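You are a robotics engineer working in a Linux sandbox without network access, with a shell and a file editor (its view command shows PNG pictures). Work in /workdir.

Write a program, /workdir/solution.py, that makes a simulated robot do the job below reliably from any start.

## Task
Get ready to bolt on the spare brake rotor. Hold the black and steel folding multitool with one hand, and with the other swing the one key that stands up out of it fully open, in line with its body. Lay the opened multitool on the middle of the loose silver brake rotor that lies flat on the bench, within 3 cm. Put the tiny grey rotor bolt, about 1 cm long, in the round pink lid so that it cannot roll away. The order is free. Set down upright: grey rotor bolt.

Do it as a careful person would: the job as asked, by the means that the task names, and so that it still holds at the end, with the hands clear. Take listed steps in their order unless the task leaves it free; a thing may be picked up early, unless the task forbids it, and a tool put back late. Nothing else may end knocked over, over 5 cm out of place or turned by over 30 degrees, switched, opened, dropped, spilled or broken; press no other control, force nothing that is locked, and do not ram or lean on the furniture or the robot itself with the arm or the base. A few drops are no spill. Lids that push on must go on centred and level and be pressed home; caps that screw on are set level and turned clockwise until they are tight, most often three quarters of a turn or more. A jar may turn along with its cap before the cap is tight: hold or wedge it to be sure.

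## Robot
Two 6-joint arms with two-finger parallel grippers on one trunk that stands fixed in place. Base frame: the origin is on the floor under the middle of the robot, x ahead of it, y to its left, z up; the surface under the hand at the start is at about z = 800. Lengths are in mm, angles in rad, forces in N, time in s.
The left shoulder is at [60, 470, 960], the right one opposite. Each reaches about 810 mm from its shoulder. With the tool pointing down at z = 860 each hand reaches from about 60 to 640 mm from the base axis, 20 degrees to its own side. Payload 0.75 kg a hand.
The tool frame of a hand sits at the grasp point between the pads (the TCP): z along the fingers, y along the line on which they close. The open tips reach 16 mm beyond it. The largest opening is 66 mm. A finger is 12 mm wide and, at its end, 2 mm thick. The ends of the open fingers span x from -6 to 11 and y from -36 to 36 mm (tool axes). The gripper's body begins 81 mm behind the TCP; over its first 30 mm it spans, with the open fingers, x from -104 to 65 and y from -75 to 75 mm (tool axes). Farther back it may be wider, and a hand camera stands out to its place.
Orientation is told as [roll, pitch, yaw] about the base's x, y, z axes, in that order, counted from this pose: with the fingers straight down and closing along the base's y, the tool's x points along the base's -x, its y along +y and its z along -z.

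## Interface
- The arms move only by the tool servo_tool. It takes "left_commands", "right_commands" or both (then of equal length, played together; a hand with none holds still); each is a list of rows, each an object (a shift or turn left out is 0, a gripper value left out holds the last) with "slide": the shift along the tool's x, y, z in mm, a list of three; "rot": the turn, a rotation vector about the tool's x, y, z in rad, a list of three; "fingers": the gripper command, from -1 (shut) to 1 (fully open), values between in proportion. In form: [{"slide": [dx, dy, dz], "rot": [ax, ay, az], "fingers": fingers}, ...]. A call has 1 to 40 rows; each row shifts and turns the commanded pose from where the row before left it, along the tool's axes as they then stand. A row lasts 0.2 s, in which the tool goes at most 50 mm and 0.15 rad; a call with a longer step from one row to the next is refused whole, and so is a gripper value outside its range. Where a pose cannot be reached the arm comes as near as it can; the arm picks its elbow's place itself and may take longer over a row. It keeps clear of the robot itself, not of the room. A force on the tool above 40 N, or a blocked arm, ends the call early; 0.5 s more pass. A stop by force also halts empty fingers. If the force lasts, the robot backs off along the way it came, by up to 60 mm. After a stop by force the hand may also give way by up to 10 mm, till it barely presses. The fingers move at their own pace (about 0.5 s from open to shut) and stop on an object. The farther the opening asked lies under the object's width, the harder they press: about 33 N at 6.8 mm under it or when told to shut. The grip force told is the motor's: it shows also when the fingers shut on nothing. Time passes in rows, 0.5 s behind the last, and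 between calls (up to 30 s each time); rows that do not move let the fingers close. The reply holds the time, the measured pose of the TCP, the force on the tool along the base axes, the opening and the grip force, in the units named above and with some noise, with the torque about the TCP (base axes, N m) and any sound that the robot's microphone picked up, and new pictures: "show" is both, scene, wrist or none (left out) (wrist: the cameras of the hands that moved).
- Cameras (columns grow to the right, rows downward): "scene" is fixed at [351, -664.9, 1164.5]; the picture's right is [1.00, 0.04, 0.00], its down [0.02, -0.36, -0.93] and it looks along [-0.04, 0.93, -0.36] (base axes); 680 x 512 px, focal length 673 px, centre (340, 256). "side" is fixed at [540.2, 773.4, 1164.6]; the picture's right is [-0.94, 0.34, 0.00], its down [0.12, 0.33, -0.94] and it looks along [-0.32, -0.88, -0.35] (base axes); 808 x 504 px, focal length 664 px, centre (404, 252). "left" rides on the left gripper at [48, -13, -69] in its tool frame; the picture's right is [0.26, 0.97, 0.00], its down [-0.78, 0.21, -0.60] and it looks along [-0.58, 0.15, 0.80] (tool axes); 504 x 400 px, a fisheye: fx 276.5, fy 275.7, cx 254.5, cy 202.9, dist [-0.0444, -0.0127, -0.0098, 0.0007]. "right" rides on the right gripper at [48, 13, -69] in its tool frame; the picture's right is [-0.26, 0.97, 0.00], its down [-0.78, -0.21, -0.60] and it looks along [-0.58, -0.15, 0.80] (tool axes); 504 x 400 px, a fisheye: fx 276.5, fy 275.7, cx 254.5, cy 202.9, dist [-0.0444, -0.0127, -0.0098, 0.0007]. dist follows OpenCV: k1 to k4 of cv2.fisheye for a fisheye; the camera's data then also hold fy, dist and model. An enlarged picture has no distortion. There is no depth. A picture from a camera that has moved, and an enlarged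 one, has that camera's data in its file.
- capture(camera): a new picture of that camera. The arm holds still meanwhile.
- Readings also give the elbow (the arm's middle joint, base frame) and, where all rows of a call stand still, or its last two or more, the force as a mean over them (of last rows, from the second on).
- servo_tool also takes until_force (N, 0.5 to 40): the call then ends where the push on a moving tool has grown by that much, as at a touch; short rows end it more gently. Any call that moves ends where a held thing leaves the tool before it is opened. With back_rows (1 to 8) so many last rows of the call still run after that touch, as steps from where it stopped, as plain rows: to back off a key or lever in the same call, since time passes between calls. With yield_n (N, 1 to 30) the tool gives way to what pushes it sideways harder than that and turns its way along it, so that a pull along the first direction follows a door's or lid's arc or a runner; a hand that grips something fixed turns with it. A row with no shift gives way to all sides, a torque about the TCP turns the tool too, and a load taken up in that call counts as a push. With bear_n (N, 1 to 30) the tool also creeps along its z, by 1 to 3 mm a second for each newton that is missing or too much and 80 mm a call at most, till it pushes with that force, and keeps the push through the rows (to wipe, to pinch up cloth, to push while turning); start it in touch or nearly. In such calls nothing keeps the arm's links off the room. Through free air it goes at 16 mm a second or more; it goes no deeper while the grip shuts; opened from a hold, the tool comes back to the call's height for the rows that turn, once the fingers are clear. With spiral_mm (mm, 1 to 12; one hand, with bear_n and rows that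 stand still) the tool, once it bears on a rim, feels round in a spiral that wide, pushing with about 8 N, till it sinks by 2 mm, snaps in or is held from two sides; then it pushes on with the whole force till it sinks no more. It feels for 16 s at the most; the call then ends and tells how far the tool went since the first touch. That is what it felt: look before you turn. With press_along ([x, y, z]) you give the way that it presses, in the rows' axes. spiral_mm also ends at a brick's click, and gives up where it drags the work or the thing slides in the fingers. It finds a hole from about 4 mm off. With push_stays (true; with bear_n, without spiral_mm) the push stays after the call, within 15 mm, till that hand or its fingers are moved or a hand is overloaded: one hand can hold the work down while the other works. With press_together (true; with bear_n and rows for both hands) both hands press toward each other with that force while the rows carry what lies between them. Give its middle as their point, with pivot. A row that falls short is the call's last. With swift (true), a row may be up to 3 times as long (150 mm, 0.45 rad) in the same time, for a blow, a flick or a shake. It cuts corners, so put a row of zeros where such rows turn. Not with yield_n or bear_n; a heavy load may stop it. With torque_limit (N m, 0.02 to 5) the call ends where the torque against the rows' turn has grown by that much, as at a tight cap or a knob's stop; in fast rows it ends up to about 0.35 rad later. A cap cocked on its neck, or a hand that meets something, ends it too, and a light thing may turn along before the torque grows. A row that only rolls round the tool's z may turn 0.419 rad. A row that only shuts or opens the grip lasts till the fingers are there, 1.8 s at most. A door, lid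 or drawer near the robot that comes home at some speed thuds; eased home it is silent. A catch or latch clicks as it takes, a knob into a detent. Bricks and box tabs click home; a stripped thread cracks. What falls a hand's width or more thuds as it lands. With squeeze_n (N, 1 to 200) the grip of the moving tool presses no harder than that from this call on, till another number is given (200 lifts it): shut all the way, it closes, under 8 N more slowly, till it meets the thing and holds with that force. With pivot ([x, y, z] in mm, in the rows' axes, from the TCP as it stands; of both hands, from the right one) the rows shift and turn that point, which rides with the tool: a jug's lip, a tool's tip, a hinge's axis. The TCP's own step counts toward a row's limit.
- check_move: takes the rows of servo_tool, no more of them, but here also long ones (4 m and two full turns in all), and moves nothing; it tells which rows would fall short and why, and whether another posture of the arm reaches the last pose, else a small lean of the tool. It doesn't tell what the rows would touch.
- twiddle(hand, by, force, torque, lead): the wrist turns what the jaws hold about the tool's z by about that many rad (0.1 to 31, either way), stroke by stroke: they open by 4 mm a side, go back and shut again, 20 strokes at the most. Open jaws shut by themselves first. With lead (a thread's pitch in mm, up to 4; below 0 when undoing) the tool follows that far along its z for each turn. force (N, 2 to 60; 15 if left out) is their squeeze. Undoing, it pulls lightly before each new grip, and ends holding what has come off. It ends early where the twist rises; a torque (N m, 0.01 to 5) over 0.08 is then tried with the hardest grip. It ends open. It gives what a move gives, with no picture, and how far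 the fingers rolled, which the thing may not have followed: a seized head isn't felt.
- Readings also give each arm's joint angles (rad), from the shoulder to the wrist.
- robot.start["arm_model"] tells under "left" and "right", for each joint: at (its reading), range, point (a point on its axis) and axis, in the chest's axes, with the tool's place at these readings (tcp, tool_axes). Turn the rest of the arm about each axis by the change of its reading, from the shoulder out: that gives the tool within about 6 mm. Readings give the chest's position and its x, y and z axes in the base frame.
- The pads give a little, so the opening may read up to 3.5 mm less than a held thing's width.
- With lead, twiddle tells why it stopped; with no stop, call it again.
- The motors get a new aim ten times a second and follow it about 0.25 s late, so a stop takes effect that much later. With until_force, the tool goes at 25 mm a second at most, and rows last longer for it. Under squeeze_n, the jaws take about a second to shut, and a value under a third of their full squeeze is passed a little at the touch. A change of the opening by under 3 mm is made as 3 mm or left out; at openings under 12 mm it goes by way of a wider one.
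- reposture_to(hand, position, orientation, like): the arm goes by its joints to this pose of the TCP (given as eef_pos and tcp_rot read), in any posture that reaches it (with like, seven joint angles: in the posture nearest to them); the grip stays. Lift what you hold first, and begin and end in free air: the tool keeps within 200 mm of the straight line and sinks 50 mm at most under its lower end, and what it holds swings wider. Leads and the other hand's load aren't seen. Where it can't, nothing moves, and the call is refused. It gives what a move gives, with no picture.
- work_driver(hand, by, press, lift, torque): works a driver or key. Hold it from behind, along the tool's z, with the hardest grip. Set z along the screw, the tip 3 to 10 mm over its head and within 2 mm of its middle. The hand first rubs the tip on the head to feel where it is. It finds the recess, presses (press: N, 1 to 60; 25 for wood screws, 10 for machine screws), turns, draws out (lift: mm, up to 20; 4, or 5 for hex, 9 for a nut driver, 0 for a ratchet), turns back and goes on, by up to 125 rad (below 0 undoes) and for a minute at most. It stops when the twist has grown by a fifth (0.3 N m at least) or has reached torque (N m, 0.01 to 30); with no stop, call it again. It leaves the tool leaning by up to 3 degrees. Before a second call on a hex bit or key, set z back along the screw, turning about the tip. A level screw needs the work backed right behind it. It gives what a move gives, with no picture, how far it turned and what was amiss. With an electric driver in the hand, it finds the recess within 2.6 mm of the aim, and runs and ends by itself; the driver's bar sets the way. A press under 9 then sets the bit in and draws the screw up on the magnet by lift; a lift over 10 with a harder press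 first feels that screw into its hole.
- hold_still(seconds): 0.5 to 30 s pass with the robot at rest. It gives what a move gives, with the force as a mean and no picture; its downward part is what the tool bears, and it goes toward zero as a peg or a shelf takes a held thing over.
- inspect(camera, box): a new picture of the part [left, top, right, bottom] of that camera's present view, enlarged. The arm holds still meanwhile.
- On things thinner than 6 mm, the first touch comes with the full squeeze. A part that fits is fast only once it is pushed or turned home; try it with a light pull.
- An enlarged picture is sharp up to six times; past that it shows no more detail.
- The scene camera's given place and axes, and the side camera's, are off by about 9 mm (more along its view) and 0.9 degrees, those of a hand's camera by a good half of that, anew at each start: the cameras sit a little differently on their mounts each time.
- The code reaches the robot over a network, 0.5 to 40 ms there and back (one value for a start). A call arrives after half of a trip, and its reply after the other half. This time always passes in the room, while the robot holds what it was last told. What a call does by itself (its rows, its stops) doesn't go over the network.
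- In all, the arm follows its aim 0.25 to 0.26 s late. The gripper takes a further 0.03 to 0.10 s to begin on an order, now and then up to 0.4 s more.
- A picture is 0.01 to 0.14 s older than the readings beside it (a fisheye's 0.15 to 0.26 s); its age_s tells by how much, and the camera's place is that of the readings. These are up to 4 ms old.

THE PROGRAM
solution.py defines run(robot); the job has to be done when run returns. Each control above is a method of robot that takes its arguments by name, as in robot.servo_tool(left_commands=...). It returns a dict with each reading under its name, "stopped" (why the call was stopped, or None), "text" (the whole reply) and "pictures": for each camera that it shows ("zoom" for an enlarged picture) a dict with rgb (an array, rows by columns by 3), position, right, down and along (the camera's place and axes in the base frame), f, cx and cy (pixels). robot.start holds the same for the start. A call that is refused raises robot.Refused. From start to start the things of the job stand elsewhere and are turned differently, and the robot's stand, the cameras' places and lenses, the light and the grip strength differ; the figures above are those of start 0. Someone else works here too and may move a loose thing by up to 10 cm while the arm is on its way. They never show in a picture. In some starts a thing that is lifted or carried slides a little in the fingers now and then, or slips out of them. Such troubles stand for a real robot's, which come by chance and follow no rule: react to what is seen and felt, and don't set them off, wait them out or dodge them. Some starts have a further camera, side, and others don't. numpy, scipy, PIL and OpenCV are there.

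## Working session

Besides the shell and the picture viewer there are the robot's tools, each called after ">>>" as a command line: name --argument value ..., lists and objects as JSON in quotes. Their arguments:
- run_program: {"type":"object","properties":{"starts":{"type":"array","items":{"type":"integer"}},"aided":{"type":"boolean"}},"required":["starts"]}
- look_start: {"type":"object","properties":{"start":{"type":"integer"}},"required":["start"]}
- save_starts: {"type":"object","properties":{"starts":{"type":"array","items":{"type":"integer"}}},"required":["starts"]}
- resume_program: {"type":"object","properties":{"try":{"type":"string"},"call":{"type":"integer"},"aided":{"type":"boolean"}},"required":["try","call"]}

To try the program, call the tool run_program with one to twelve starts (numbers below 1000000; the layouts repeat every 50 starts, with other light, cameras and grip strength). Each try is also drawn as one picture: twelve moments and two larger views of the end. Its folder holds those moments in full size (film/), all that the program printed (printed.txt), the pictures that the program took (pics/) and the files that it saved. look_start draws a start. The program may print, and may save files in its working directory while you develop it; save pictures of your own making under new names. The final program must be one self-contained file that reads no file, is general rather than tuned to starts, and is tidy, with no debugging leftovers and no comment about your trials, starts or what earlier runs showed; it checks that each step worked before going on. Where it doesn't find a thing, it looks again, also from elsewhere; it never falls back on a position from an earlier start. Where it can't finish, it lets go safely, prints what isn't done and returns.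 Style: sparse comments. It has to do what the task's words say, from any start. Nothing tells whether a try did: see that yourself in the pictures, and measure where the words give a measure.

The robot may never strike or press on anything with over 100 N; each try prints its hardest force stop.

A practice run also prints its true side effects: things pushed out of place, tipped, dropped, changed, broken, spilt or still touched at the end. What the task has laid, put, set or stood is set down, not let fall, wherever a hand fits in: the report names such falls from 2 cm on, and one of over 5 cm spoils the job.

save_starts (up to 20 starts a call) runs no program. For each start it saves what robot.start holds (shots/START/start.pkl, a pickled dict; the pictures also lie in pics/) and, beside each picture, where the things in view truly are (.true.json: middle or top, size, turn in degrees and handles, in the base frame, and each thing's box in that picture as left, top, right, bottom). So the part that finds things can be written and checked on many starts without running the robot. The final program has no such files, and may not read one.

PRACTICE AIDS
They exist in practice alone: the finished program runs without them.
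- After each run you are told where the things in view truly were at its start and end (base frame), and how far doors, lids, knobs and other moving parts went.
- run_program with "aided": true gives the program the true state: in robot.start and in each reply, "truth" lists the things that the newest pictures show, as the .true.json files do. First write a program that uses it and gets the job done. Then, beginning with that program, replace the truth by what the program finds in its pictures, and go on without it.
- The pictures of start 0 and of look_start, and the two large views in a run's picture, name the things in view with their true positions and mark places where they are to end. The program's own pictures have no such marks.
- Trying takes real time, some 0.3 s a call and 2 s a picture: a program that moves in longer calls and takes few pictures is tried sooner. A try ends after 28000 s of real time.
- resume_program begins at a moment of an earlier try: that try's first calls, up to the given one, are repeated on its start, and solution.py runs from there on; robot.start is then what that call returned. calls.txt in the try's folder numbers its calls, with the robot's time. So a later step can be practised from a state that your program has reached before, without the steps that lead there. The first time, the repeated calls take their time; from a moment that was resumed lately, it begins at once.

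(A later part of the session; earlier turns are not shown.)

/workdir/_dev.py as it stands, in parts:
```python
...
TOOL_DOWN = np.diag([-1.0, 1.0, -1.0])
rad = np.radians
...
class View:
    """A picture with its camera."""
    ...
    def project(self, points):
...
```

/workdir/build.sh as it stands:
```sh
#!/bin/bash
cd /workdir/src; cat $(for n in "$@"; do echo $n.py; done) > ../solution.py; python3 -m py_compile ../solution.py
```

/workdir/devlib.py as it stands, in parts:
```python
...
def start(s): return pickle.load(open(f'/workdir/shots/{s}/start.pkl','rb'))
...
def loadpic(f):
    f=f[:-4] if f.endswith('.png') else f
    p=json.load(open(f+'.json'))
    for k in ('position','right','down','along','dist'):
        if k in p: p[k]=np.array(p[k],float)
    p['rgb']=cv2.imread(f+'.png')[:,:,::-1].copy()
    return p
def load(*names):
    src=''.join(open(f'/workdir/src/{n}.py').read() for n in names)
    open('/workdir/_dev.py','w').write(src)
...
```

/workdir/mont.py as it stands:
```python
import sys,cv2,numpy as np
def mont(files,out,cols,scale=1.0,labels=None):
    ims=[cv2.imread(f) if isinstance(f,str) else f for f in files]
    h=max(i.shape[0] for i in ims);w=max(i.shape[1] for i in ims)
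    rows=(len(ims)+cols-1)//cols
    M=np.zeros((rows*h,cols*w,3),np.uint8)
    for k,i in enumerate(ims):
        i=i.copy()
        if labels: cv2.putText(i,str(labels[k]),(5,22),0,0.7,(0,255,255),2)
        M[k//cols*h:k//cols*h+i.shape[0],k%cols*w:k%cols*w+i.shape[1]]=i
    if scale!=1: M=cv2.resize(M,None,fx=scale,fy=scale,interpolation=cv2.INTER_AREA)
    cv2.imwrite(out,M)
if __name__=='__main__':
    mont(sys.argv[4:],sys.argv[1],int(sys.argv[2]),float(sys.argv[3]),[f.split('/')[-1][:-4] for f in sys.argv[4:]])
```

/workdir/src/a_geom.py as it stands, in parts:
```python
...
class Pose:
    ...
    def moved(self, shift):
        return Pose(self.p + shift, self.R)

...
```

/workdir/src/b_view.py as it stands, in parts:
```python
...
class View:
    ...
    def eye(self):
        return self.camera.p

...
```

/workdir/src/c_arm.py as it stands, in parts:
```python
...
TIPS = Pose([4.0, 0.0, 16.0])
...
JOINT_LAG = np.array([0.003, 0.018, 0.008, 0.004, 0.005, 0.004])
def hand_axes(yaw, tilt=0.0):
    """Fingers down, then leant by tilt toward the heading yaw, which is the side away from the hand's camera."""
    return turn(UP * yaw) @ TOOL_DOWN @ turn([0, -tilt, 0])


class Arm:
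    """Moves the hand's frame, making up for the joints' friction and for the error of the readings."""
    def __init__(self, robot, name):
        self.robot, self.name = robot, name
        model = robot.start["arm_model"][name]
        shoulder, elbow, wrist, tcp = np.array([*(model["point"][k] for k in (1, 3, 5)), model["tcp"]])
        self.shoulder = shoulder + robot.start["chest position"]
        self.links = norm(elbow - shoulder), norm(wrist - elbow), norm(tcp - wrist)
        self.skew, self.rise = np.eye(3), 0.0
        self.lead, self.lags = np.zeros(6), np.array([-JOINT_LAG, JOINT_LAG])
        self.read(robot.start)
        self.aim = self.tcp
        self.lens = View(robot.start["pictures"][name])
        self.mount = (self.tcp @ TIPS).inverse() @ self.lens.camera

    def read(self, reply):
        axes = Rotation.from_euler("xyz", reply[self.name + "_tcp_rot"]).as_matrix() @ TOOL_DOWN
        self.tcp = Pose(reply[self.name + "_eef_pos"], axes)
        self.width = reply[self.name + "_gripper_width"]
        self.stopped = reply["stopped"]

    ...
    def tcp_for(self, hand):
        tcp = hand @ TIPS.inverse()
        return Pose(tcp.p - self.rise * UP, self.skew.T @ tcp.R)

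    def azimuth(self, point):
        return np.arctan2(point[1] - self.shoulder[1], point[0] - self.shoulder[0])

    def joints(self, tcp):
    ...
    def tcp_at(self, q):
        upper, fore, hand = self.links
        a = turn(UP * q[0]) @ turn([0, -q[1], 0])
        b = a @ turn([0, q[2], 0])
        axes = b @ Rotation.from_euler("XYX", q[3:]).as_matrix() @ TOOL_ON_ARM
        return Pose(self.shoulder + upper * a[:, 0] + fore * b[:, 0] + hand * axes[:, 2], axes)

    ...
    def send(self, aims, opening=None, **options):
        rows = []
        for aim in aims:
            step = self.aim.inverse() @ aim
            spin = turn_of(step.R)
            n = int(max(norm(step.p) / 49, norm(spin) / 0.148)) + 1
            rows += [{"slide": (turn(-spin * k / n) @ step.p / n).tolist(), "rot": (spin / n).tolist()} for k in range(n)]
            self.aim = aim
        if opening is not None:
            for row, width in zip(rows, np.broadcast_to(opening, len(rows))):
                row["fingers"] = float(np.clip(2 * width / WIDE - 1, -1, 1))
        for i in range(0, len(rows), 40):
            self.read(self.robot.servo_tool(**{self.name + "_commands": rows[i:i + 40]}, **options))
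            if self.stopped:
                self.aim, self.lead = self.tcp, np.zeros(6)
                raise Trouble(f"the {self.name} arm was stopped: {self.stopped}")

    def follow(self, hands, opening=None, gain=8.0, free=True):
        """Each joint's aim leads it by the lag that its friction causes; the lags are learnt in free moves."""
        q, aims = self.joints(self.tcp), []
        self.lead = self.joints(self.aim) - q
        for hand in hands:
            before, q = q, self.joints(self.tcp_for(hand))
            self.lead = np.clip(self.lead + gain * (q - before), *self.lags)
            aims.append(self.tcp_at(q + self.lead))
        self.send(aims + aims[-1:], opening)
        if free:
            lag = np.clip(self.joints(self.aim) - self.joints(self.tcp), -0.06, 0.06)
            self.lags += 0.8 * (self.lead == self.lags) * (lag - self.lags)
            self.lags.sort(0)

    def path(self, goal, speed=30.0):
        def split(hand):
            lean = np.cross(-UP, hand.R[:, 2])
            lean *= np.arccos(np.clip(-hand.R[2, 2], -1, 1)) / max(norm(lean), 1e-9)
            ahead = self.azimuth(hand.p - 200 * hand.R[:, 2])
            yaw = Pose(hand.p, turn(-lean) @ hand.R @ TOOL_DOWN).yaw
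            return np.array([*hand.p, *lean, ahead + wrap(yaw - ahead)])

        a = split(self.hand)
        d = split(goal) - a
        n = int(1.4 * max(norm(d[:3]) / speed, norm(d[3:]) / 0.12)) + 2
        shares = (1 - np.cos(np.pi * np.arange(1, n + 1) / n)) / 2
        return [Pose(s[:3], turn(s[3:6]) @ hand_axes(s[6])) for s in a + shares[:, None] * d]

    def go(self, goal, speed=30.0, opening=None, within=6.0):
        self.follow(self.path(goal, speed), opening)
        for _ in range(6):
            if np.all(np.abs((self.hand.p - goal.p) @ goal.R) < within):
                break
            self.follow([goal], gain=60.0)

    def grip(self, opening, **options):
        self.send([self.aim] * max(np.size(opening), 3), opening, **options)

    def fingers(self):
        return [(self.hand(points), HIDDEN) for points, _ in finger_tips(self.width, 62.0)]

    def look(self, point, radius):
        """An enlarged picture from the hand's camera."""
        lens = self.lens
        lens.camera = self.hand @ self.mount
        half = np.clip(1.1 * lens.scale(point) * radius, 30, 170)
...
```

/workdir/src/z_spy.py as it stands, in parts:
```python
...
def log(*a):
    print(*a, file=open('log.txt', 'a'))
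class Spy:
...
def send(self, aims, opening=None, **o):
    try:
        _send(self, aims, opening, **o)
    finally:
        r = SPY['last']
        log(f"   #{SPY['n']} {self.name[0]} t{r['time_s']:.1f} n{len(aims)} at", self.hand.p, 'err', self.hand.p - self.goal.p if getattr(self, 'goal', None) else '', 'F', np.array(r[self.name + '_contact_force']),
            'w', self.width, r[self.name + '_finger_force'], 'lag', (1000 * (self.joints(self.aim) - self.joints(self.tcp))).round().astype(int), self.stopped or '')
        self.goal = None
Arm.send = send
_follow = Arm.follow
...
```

```bash
cd /workdir && cut -c1-200 $(ls -d runs/* | tail -1)/log.txt | head -150
```

```text
hold2 cmd [  5 -10   5 -28  -4  21] ik [ 0  0  1  0 -1  0] read [0 0 2 0 0 0] p [0.3 0.1 0.2]
hold2 cmd [  5 -10   5 -28  -4  21] ik [0 0 1 0 0 0] read [0 0 2 0 0 0] p [ 0.8 -0.   0.3]
hold2 cmd [  5 -10   5 -28  -4  21] ik [ 0  0  3  0 -1  0] read [ 0  2  4 -1 -2  1] p [ 1.2 -0.1  0.5]
hold2 cmd [  5 -10   5 -28  -4  21] ik [ 3 -1  5 -7 -4  8] read [ 4  2  6 -8 -4 10] p [1.9 0.4 1.1]
hold2 cmd [  5 -10   5 -28  -4  21] ik [ 3 -1  6 -7 -5  9] read [ 4  2  6 -8 -4 10] p [2.1 0.6 1.3]
hold2 cmd [  5 -10   5 -28  -4  21] ik [ 3 -1  7 -7 -6  9] read [ 4  2  6 -8 -4 10] p [2.2 0.6 1.4]
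hold2 cmd [  5 -10   5 -28  -4  21] ik [ 3 -2  5 -7 -3  9] read [ 4  2  7 -8 -5 10] p [2.4 0.7 1.5]
hold2 cmd [  5 -10   5 -28  -4  21] ik [ 3 -2  6 -7 -4 10] read [ 4  2  7 -8 -5 10] p [2.6 0.7 1.6]
still cmd [  5 -10   5 -28  -4  21] ik [ 3 -2  6 -5 -2  7] read [ 4  2  7 -8 -5 10] p [3.  0.9 1.7]
still cmd [  5 -10   5 -28  -4  21] ik [ 3 -2  7 -5 -4  8] read [ 4  3  9 -8 -5 10] p [3.3 0.9 1.9]
still cmd [  5 -10   5 -28  -4  21] ik [ 3 -4  8 -5 -4  6] read [ 4  3  9 -8 -5 10] p [3.7 0.9 2.4]
hold10 cmd [  5 -10   5 -28  -4  21] ik [ 4 -3  9 -6 -5  6] read [ 4  3  9 -8 -5 10] p [3.9 1.  2.5]
hold10 cmd [  5 -10   5 -28  -4  21] ik [ 4 -4  9 -6 -6  7] read [ 6  3  9 -8 -5 10] p [4.1 1.  2.6]
hold10 cmd [  5 -10   5 -28  -4  21] ik [ 3 -4  9 -5 -4  6] read [ 6  3  9 -8 -5 10] p [4.4 0.9 2.8]
hold10 cmd [  5 -10   5 -28  -4  21] ik [ 3 -4  9 -5 -5  6] read [ 6  5 11 -8 -5 10] p [4.6 0.9 2.9]
y0.0 cmd [  5 -10   5 -28  -4  21] ik [ 4 -5  9 -6 -5  6] read [ 6  5 11 -8 -5 10] p [4.6 1.  3. ]
y0.4 cmd [  6 -10   5 -29  -4  23] ik [ 4 -5  9 -6 -5  6] read [ 6  5 11 -8 -5 10] p [4.6 1.  3. ]
y0.8 cmd [  7 -10   5 -30  -4  25] ik [ 4 -5  9 -8 -5 11] read [  6   5   9 -10  -5  14] p [4.5 1.  3. ]
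y1.2 cmd [  9 -10   5 -31  -4  27] ik [ 4 -5  9 -8 -5 11] read [  6   5   9 -10  -5  14] p [4.5 1.1 3.1]
y1.6 cmd [ 10 -10   5 -32  -4  29] ik [ 4 -5  8 -8 -5 11] read [  6   5   9 -10  -5  14] p [4.4 1.  3.1]
y2.0 cmd [ 11 -10   5 -33  -4  31] ik [  8  -6   9 -12  -5  17] read [  9   5   9 -15  -5  20] p [4.5 2.3 3.3]
y2.4 cmd [ 12 -10   5 -34  -4  33] ik [  8  -6   9 -12  -6  18] read [  9   5   9 -15  -5  20] p [4.6 2.4 3.4]
y2.8 cmd [ 13 -10   5 -36  -4  35] ik [  9  -6   9 -12  -6  19] read [  9   5   9 -15  -5  20] p [4.6 2.5 3.4]
y3.2 cmd [ 14 -10   5 -37  -4  37] ik [ 13  -6   9 -18  -6  27] read [ 13   5   9 -19  -5  26] p [4.6 3.7 3.3]
y3.6 cmd [ 15 -10   5 -38  -4  39] ik [ 13  -6   9 -19  -6  26] read [ 13   7   9 -19  -5  27] p [4.6 3.7 3.4]
y4.0 cmd [ 17 -10   5 -39  -4  41] ik [ 13  -6   9 -19  -6  27] read [ 13   7   9 -19  -5  27] p [4.7 3.9 3.3]
y4.4 cmd [ 18 -10   5 -40  -4  43] ik [ 13  -6   9 -19  -6  27] read [ 14   7   9 -19  -5  27] p [4.7 3.9 3.4]
y4.8 cmd [ 19 -10   5 -41  -4  46] ik [ 15  -6   9 -21  -6  31] read [ 16   7   9 -22  -5  33] p [4.7 4.6 3.4]
y4.4 cmd [ 18 -10   5 -40  -4  43] ik [ 16  -6   9 -22  -6  31] read [ 16   7   9 -22  -5  33] p [4.7 4.7 3.5]
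y4.0 cmd [ 17 -10   5 -39  -4  41] ik [ 16  -6   9 -22  -6  31] read [ 16   7   9 -22  -5  33] p [4.7 4.7 3.5]
y3.6 cmd [ 15 -10   5 -38  -4  39] ik [ 16  -6   9 -22  -6  31] read [ 16   7   9 -22  -5  33] p [4.6 4.7 3.5]
y3.2 cmd [ 14 -10   5 -37  -4  37] ik [ 15  -6   9 -17  -6  25] read [ 16   7   9 -19  -5  27] p [4.6 4.9 3.5]
y2.8 cmd [ 13 -10   5 -36  -4  35] ik [ 15  -6   9 -17  -6  24] read [ 16   7   9 -19  -5  27] p [4.5 4.8 3.5]
y2.4 cmd [ 12 -10   5 -34  -4  33] ik [ 13  -7   9 -15  -6  21] read [ 14   7   9 -17  -5  24] p [4.6 4.1 3.6]
y2.0 cmd [ 11 -10   5 -33  -4  31] ik [ 13  -6   9 -15  -6  20] read [ 14   7   9 -17  -5  24] p [4.6 4.1 3.6]
y1.6 cmd [ 10 -10   5 -32  -4  29] ik [ 13  -6   9 -15  -6  21] read [ 14   7   9 -17  -5  24] p [4.5 4.1 3.5]
y1.2 cmd [  9 -10   5 -31  -4  27] ik [ 11  -7   9 -11  -6  15] read [ 11   7   9 -14  -5  19] p [4.6 3.6 3.6]
y0.8 cmd [  7 -10   5 -30  -4  25] ik [ 10  -6   7 -10  -3  14] read [ 11   7   9 -14  -5  19] p [4.7 3.4 3.3]
y0.4 cmd [  6 -10   5 -29  -4  23] ik [  9  -6   8 -11  -3  16] read [  9   7   9 -12  -5  17] p [4.8 2.9 3.4]
y0.0 cmd [  5 -10   5 -28  -4  21] ik [ 6 -7  8 -6 -4  7] read [  7   7   9 -10  -5  12] p [4.8 2.  3.7]
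y-0.4 cmd [  4 -10   5 -27  -4  19] ik [ 5 -7  8 -5 -4  5] read [ 6  7  9 -8 -5 10] p [4.7 1.5 3.7]
y-0.8 cmd [  3 -10   5 -25  -4  17] ik [ 4 -7  8 -4 -4  4] read [ 6  7  9 -8 -5 10] p [4.8 1.4 3.7]
y-1.2 cmd [  2 -10   5 -24  -4  15] ik [ 3 -7  9 -4 -7  4] read [ 4  7  9 -7 -5  5] p [4.8 1.  3.7]
y-1.6 cmd [  0 -10   5 -23  -4  13] ik [ 3 -7  9 -4 -7  4] read [ 4  7  9 -7 -5  5] p [4.7 0.9 3.7]
y-2.0 cmd [ -1 -10   5 -22  -4  11] ik [ 3 -7  9 -4 -7  3] read [ 4  7  9 -7 -5  5] p [4.6 0.9 3.8]
y-2.4 cmd [ -2 -10   5 -21  -4   9] ik [ 1 -8  7 -2 -6 -1] read [ 2  7  9 -3 -5  1] p [4.2 0.  3.8]
y-2.8 cmd [ -3 -10   5 -20  -4   7] ik [ 0 -8  7 -3 -6 -1] read [ 0  9  9 -3 -5 -2] p [ 4.2 -0.5  3.8]
lift cmd [ -3 -10   5 -20  -4   7] ik [-2 -7  8  0 -6 -4] read [ 0  9  9 -1 -5 -2] p [ 4.4 -0.7  3.8]
lift cmd [ -3 -12   5 -20  -4   7] ik [-1 -8  8 -2 -7 -2] read [ 0  9  9 -3 -5 -2] p [ 4.5 -0.8  3.9]
lift cmd [ -3 -14   5 -20  -4   7] ik [-2 -8  7 -3 -6 -4] read [-1  9  9 -5 -7 -2] p [ 4.3 -1.1  4. ]
lift cmd [ -3 -16   5 -20  -4   7] ik [-2 -8  7 -1 -5 -7] read [-1  9  9 -5 -7 -2] p [ 4.4 -1.2  4. ]
lift cmd [ -3 -18   5 -20  -4   7] ik [-2 -9  7 -1 -6 -7] read [-1  9  9 -5 -7 -2] p [ 4.5 -1.2  4.1]
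lift cmd [ -3 -20   5 -20  -4   7] ik [-2 -8  8 -1 -9 -7] read [-1  9  9 -5 -9 -2] p [ 4.3 -1.2  4.2]
lift cmd [ -3 -22   5 -20  -4   7] ik [ -2 -12   7  -1   0  -7] read [-1 12  9 -5 -2 -2] p [ 6.3 -1.3  5.1]
lift cmd [ -3 -24   5 -20  -4   7] ik [ -2 -15   6  -2   1  -6] read [-1 14  7 -5 -2 -4] p [ 7.  -1.1  6.2]
lift cmd [ -3 -26   5 -20  -4   7] ik [ -2 -15   7  -2  -2  -7] read [-1 14  7 -5 -2 -4] p [ 6.8 -1.2  6.3]
lift cmd [ -3 -28   5 -20  -4   7] ik [ -1 -18   7  -7  -5  -2] read [-1 19  7 -5 -5 -4] p [ 7.1 -1.3  7.4]
flip cmd [ -3 -28   5 -20  -4   7] ik [ -1 -18   7  -7  -5  -2] read [-1 19  7 -5 -5 -4] p [ 7.2 -1.3  7.5]
flip cmd [ -3  12   5 -20  -4   7] ik [ -3 -16   6   5   0 -14] read [ -3  16   7   6  -2 -14] p [ 7.2 -0.9  6.4]
flip cmd [ -3 -28   5 -20  -4   7] ik [ -4 -20   5  -2   2  -6] read [-3 21  7 -1  0 -7] p [ 8.2 -2.   7.8]
flip cmd [ -3  12   5 -20  -4   7] ik [ -5 -12   5   4  -1 -11] read [-3 10  7  2 -2 -9] p [ 5.5 -1.6  4.9]
flip cmd [ -3 -28   5 -20  -4   7] ik [ -4 -16   5  -2  -1  -7] read [-3 16  7 -5 -2 -4] p [ 6.4 -2.1  6.4]
flip cmd [ -3  12   5 -20  -4   7] ik [ -5 -14   6   9  -2 -16] read [ -5  14   6   6  -2 -13] p [ 6.3 -1.5  6. ]
flip cmd [ -3 -28   5 -20  -4   7] ik [ -5 -17   6   1  -3 -12] read [ -5  17   6   2  -4 -13] p [ 6.8 -2.3  7.1]
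flip cmd [ -3  12   5 -20  -4   7] ik [ -5 -17   4   9   1 -17] read [ -5  17   6   9   0 -18] p [ 6.7 -1.3  6.6]
flip cmd [ -3 -28   5 -20  -4   7] ik [ -6 -19   4   7   1 -17] read [ -5  19   6   4   0 -13] p [ 6.9 -2.1  7.3]
flip cmd [ -3  12   5 -20  -4   7] ik [ -4 -10   3   1   4  -6] read [-3 10  6  2  3 -7] p [ 5.3 -1.6  4.1]
```

```bash
cd /workdir && python3 - <<'E'
s=open('src/c_arm.py').read()
a=s.index('    def follow(');b=s.index('    def path(')
s=s[:a]+'''    def miss(self, q):
        """The turns of the three large joints that would bring the tool to where q puts it."""
        goal = self.tcp_at(q).p
        slopes = [(self.tcp_at(q + step).p - goal) * 1000 for step in np.eye(6)[:3] / 1000]
        return np.append(np.linalg.solve(np.transpose(slopes), goal - self.tcp.p), np.zeros(3))

    def follow(self, hands, opening=None, free=True, trim=False):
        """Each joint's aim leads it by the lag that its friction causes. The lags are learnt in free moves."""
        q, lead, aims = self.joints(self.tcp), self.lags.mean(0), []
        for hand in hands:
            before, q = q, self.joints(self.tcp_for(hand))
            lead = np.clip(lead + (30 * self.miss(q) if trim else 10 * (q - before)), *self.lags)
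            aims.append(self.tcp_at(q + lead))
        self.send(aims + [aims[-1], self.tcp_at(q + self.lags.mean(0))], opening)
        if free:
            self.lags += 0.8 * (lead == self.lags) * np.clip(self.miss(q), -0.012, 0.012)
            self.lags.sort(0)

'''+s[b:]
a=s.index('    def go(');b=s.index('    def grip(')
s=s[:a]+'''    def go(self, goal, speed=30.0, opening=None, within=6.0):
        self.follow(self.path(goal, speed), opening)
        self.settle(goal, within)

    def settle(self, goal, within):
        """within: the error allowed along the hand's x, y and z."""
        for _ in range(12):
            error = (goal.p - self.hand.p) @ goal.R
            off = np.abs(error) > within
            if not off.any():
                break
            if off[0] or off[2] or abs(error[1]) > 2.5:
                self.follow([goal], trim=True)
            else:
                self.send([self.aim.moved(error[1] * self.aim.R[:, 1])] * 2)

'''+s[b:]
s=s.replace("self.lead, self.lags = np.zeros(6), np.array([-JOINT_LAG, JOINT_LAG])","self.lags = np.array([-JOINT_LAG, JOINT_LAG])")
s=s.replace("self.aim, self.lead = self.tcp, np.zeros(6)","self.aim = self.tcp")
open('src/c_arm.py','w').write(s)
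s=open('src/z_spy.py').read()
s=s.replace("self.hand.p - self.goal.p if","(self.hand.p - self.goal.p) @ self.goal.R if").replace("'lag', (1000 * (self.joints(self.aim) - self.joints(self.tcp))).round().astype(int)","'lags', (1000 * self.lags[:, :3].T.ravel()).round().astype(int)").replace("        self.goal = None\n","")
open('src/z_spy.py','w').write(s)
E
cat > src/e7.py <<'E'

def run(robot):
    robot = Spy(robot)
    R = Arm(robot, 'right')
    rng = np.random.default_rng(0)
    W = (1.3, 0.4, 1.0)
    for c, t, y in (([330, -370, 900], 0, 0), ([540, -330, 900], 0.6, 0), ([450, -330, 900], 0.6, 1.2)):
        g = Pose(c, hand_axes(R.azimuth(c) + y, t)); R.go(g.moved([0, 0, 60])); log('settle')
        R.go(g, within=W)
        for i in range(4):
            log('step'); R.go(g.moved(rng.uniform(-1, 1, 3) * (3 if i % 2 else 12)), within=W)
        log('rest'); R.send([R.aim] * 15)
E
./build.sh a_geom b_view c_arm z_spy e7
```

```text
(no output)
```

>>> run_program --starts '[3]' --aided true

```text
start 3: the program ran to its end; ended at 68 s after 47 calls; force stops 0; side effects: none; picture: runs/011_start3/film.png
truly, at the start (base frame, mm): folding multitool middle [494.0, -88.0, 807.0], turned -90.0 degrees; star key middle [502.0, -114.0, 821.0], turned to 70.0 degrees (shut 0.0, open 180.0); slotted brake rotor middle [368.0, 246.0, 801.0], turned 33.0 degrees; spare bolt middle [517.0, -155.0, 805.0], turned -79.0 degrees; pink lid top [317.0, -81.0, 802.0], turned -163.0 degrees; pink tub lid middle [317.0, -81.0, 806.0], turned -163.0 degrees; three millimetre key middle [480.0, -107.0, 807.0], turned to -0.0 degrees (shut 0.0, open 180.0); cross-head key middle [491.0, -106.0, 807.0], turned to -0.0 degrees (shut 0.0, open 180.0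); four millimetre key middle [486.0, -73.0, 807.0], turned to -0.0 degrees (shut 0.0, open 180.0); five millimetre key middle [497.0, -75.0, 807.0], turned to -0.0 degrees (shut 0.0, open 180.0); thinnest hex key middle [507.0, -66.0, 807.0], turned to -0.0 degrees (shut 0.0, open 180.0); pink rag middle [624.0, -374.0, 816.0], its own corners [[625.0, -224.0, 803.0], [603.0, -474.0, 803.0], [605.0, -517.0, 806.0], [737.0, -309.0, 808.0]], 38% lying open; combination pliers middle [761.0, -307.0, 805.0], turned -173.0 degrees
truly, at the end (base frame, mm): folding multitool middle [494.0, -88.0, 807.0], turned -90.0 degrees; star key middle [502.0, -114.0, 821.0], turned to 70.0 degrees (shut 0.0, open 180.0); slotted brake rotor middle [368.0, 246.0, 801.0], turned 33.0 degrees; spare bolt middle [517.0, -155.0, 805.0], turned -79.0 degrees; pink lid top [317.0, -81.0, 802.0], turned -163.0 degrees; pink rag middle [624.0, -374.0, 816.0], its own corners [[625.0, -224.0, 803.0], [603.0, -474.0, 803.0], [605.0, -517.0, 806.0], [737.0, -309.0, 808.0]], 38% lying open; three millimetre key middle [480.0, -107.0, 807.0], turned to -0.0 degrees (shut 0.0, open 180.0); cross-head key middle [491.0, -106.0, 807.0], turned to -0.0 degrees (shut 0.0, open 180.0); five millimetre key middle [497.0, -75.0, 807.0], turned to -0.0 degrees (shut 0.0, open 180.0); four millimetre key middle [486.0, -73.0, 807.0], turned to -0.0 degrees (shut 0.0, open 180.0); thinnest hex key middle [507.0, -66.0, 807.0], turned to -0.0 degrees (shut 0.0, open 180.0); pink tub lid middle [317.0, -81.0, 806.0], turned -163.0 degrees; pliers handle middle [757.0, -325.0, 805.0], turned to 0.0 degrees (shut 0.0, open 32.0); combination pliers middle [761.0, -307.0, 805.0], turned -173.0 degrees; headset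 top cap middle [762.0, -395.0, 803.0], turned -90.0 degrees; long cap bolt middle [786.0, -349.0, 803.0], turned -167.0 degrees
truly, parts that move: star key turns from 0 (shut) to 180 (open) degrees: 70 at the start, 70 to 70 on the way, 70 at the end; three millimetre key turns from 0 (shut) to 180 (open) degrees: -0 at the start, -0 to -0 on the way, -0 at the end; cross-head key turns from 0 (shut) to 180 (open) degrees: -0 at the start, -0 to -0 on the way, -0 at the end; four millimetre key turns from 0 (shut) to 180 (open) degrees: -0 at the start, -0 to -0 on the way, -0 at the end; five millimetre key turns from 0 (shut) to 180 (open) degrees: -0 at the start, -0 to -0 on the way, -0 at the end; thinnest hex key turns from 0 (shut) to 180 (open) degrees: -0 at the start, -0 to -0 on the way, -0 at the end; pliers handle turns from 0 (shut) to 32 (open) degrees: 0 at the start, 0 to 0 on the way, 0 at the end
```

```bash
cd /workdir && cut -c1-200 $(ls -d runs/* | tail -1)/log.txt | sed 's/ F \[.*lags/ /' | head -150
```

```text
   #1 r t3.0 n12 at [ 330.6 -368.   961.6] err [-1.3  1.7 -1.6]  [ -3   3 -18  18  -8   8] 
settle
   #2 r t4.7 n6 at [ 327.6 -369.   897.4] err [1.9 1.8 2.6]  [ -7   3 -18  17  -8  11] 
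   #3 r t5.8 n3 at [ 329.3 -371.5  900.2] err [ 1.2 -1.2 -0.2]  [ -7  -2 -14  17  -8   8] 
   #4 r t6.8 n2 at [ 328.7 -369.6  900.2] err [ 1.   0.8 -0.2]  [ -3  -2 -14  13 -11   8] 
   #5 r t7.7 n2 at [ 328.9 -369.5  900.3] err [ 0.9  0.9 -0.3]  [ -3  -2 -14  13 -11   8] 
   #6 r t8.6 n2 at [ 329.4 -370.4  900.4] err [ 0.7 -0.1 -0.4]  [ -3  -2 -14  13 -11   8] 
step
   #7 r t9.9 n4 at [ 332.3 -375.6  888. ] err [0.9 0.3 1. ]  [ -3  -2 -14  13 -11   8] 
step
   #8 r t11.3 n4 at [ 327.2 -368.5  902.2] err [ 0.1 -0.4  0.3]  [ -4  -2 -13  13 -11   6] 
step
   #9 r t12.6 n4 at [ 333.3 -363.9  901.6] err [-0.9  0.3 -0.6]  [ -4   0 -13  14 -11   6] 
step
   #10 r t13.9 n4 at [ 332.7 -367.3  897.5] err [-0.4  0.7 -0.5]  [ -4  -1 -13  14  -9   6] 
   #11 r t14.8 n2 at [ 332.6 -367.3  897.5] err [-0.3  0.7 -0.5]  [ -5  -1 -13  14  -9   6] 
   #12 r t15.7 n2 at [ 332.9 -368.1  897.6] err [-0.3 -0.1 -0.6]  [ -5  -1 -13  14  -9   6] 
rest
   #13 r t19.3 n15 at [ 333.  -368.2  897.6] err [-0.4 -0.2 -0.6]  [ -5  -1 -13  14  -9   6] 
   #14 r t22.6 n14 at [ 539.9 -331.2  959. ] err [ 0.9 -1.1  0.6]  [ -5  -1 -13  14  -9   6] 
settle
   #15 r t24.3 n6 at [ 539.5 -330.   899. ] err [0.9 0.1 0.5]  [ -3  -1 -13  14 -10   6] 
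step
   #16 r t25.7 n4 at [ 546.2 -339.7  903.7] err [2.5 2.1 0.5]  [ -3  -1 -12  14 -10   5] 
   #17 r t26.9 n3 at [ 548.4 -342.   904.9] err [ 0.7 -0.7  0.2]  [ -6  -1 -12  14 -15   5] 
   #18 r t27.8 n2 at [ 548.4 -342.   904.9] err [ 0.7 -0.7  0.2]  [ -5  -1 -12  14 -16   5] 
   #19 r t28.7 n2 at [ 548.5 -341.8  905. ] err [ 0.5 -0.6  0.2]  [ -5  -1 -12  14 -16   5] 
   #20 r t29.6 n2 at [ 548.3 -340.6  905.2] err [0.2 0.7 0.2]  [ -5  -1 -12  14 -16   5] 
   #21 r t30.6 n2 at [ 548.3 -340.5  905.2] err [0.2 0.8 0.2]  [ -5  -1 -12  14 -16   5] 
   #22 r t31.5 n2 at [ 548.3 -340.3  905.2] err [0.2 0.9 0.2]  [ -5  -1 -12  14 -16   5] 
   #23 r t32.4 n2 at [ 548.4 -340.8  905.3] err [0.2 0.4 0.1]  [ -5  -1 -12  14 -16   5] 
   #24 r t33.3 n2 at [ 548.7 -341.5  905.3] err [ 0.1 -0.3  0.1]  [ -5  -1 -12  14 -16   5] 
step
   #25 r t34.6 n4 at [ 537.7 -328.6  895.9] err [ 2.9 -0.7  3.3]  [ -5  -1 -12  14 -16   5] 
   #26 r t35.8 n3 at [ 538.8 -326.7  900.2] err [-0.8  0.8  0.6]  [ -5   0 -12  21 -16   5] 
   #27 r t36.7 n2 at [ 538.9 -326.9  900.3] err [-0.9  0.6  0.5]  [ -5  -1 -12  23 -13   5] 
   #28 r t37.6 n2 at [ 539.  -327.7  900.4] err [-0.9 -0.2  0.4]  [ -5  -1 -12  23 -13   5] 
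step
   #29 r t38.9 n4 at [ 535.5 -330.7  887.8] err [-0.   1.   1.1]  [ -5  -1 -12  23 -13   5] 
   #30 r t40.0 n3 at [ 534.9 -331.7  888. ] err [0.6 0.3 0.4]  [ -6  -1  -9  23 -13   7] 
step
   #31 r t41.6 n4 at [ 537.7 -329.9  901.2] err [ 0.1 -0.9 -0.5]  [ -7  -1  -9  23 -13   7] 
   #32 r t42.5 n2 at [ 537.5 -329.4  901.2] err [ 0.1 -0.3 -0.5]  [ -7   1  -9  22 -14   7] 
rest
   #33 r t46.0 n15 at [ 537.2 -329.4  901.1] err [ 0.4 -0.2 -0.6]  [ -7   1  -9  22 -14   7] 
   #34 r t50.5 n20 at [ 450.7 -330.4  961.5] err [-0.5 -0.7 -1.5]  [ -7   1  -9  22 -14   7] 
settle
   #35 r t52.3 n6 at [ 449.  -328.6  899.8] err [-1.   1.   0.9]  [ -5   1 -11  22 -13   7] 
   #36 r t53.2 n2 at [ 449.4 -328.9  900.1] err [-1.   0.6  0.6]  [ -5  -2 -11  22 -13   5] 
   #37 r t54.1 n2 at [ 450.6 -329.1  900.9] err [-1.2 -0.5 -0.2]  [ -5  -2 -11  22 -13   5] 
   #38 r t55.0 n2 at [ 450.8 -329.1  901.1] err [-1.3 -0.7 -0.4]  [ -5  -2 -11  22 -13   5] 
   #39 r t56.2 n3 at [ 450.2 -329.3  900.2] err [-0.7 -0.1  0.2]  [ -5  -2 -11  22 -13   5] 
step
   #40 r t57.5 n4 at [ 452.9 -333.1  912.2] err [ 0.1 -0.1 -0.4]  [ -6  -2 -11  22 -13   6] 
step
   #41 r t58.8 n4 at [ 453.  -328.9  901. ] err [-0.  -0.1 -0.1]  [ -6  -2 -11  22 -13   6] 
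step
   #42 r t60.1 n4 at [ 453.4 -332.1  892.1] err [-0.9  1.2 -0.4]  [ -6  -1 -11  22 -13   6] 
   #43 r t61.0 n2 at [ 453.6 -332.1  892.2] err [-1.   0.9 -0.5]  [ -7  -1 -15  22 -13   4] 
   #44 r t62.0 n2 at [ 455.2 -332.   893.4] err [-1.8 -0.6 -1.4]  [ -7  -1 -15  22 -13   4] 
   #45 r t63.3 n3 at [ 454.5 -332.8  891.6] err [-0.1 -0.  -0.4]  [ -7  -1 -15  22 -13   4] 
step
   #46 r t64.6 n4 at [ 451.6 -330.5  898.1] err [ 1.  -0.3  0.3]  [ -6  -1 -15  22 -13   3] 
rest
   #47 r t68.1 n15 at [ 451.6 -330.4  898.3] err [ 0.8 -0.3  0.2]  [ -6   0 -15  23 -13   3] 
```

```bash
cd /workdir && python3 - <<'E'
from devlib import *
load('a_geom','b_view','c_arm')
from _dev import *
ims=[]
for f,(y,t) in (('008_side',(-90,45)),('041_side',(90,-30)),('007_scene',(-90,45))):
    p=loadpic('runs/009_start0/pics/'+f);v=View(p)
    im=(255*(p['rgb'][...,::-1]/255.)**0.6).astype('u1').copy()
    H=Pose([480,25,896],hand_axes(rad(y),rad(t)))
    for x in range(-160,101,20):
        for z in range(-220,1,20):
            u=v.project(H([x,0,z]));cv2.circle(im,(int(u[0]),int(u[1])),2 if x%100==0 or z%100==0 else 1,(0,255,0) if x%100==0 or z%100==0 else (0,0,255),-1)
    ims.append(im)
mont(ims[:2],'v/a.png',2,0.9)
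E
```

```text
(no output)
```

View /workdir/v/a.png

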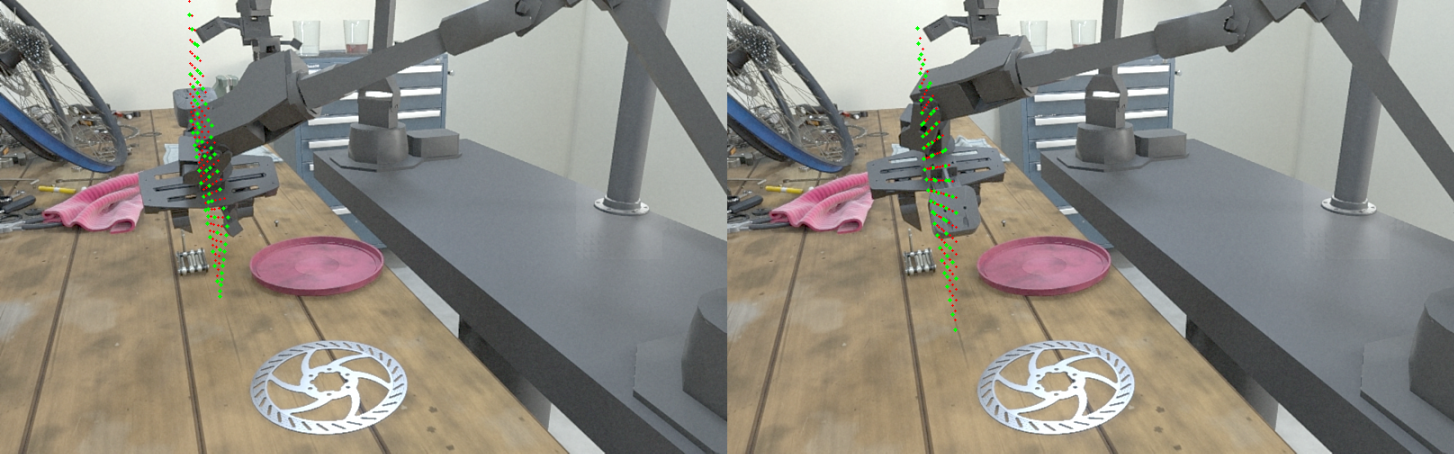

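```bash
cd /workdir && python3 - <<'E'
from devlib import *
from _dev import *
ims=[]
for s,cam,h in ((0,'scene','left'),(0,'side','right')):
    d=start(s);p=d['pictures'][cam];v=View(p);k=3
    im=cv2.resize((255*(p['rgb'][...,::-1]/255.)**0.55).astype('u1'),None,fx=k,fy=k,interpolation=cv2.INTER_CUBIC)
    H=Pose(d[h+'_eef_pos'],Rotation.from_euler('xyz',d[h+'_tcp_rot']).as_matrix()@TOOL_DOWN)@TIPS
    P=[]
    for x in range(-160,101,20):
        for z in range(-220,1,20):
            u=v.project(H([x,0,z]))*k;P.append(u);cv2.circle(im,(int(u[0]),int(u[1])),2,(0,255,0) if x%100==0 or z%100==0 else (0,0,255),-1)
    P=np.array(P);a=np.maximum(P.min(0)-30,0).astype(int);b=(P.max(0)+30).astype(int)
    ims.append(im[a[1]:b[1],a[0]:b[0]])
mont(ims,'v/a.png',2,1)
E
```

```text
(no output)
```

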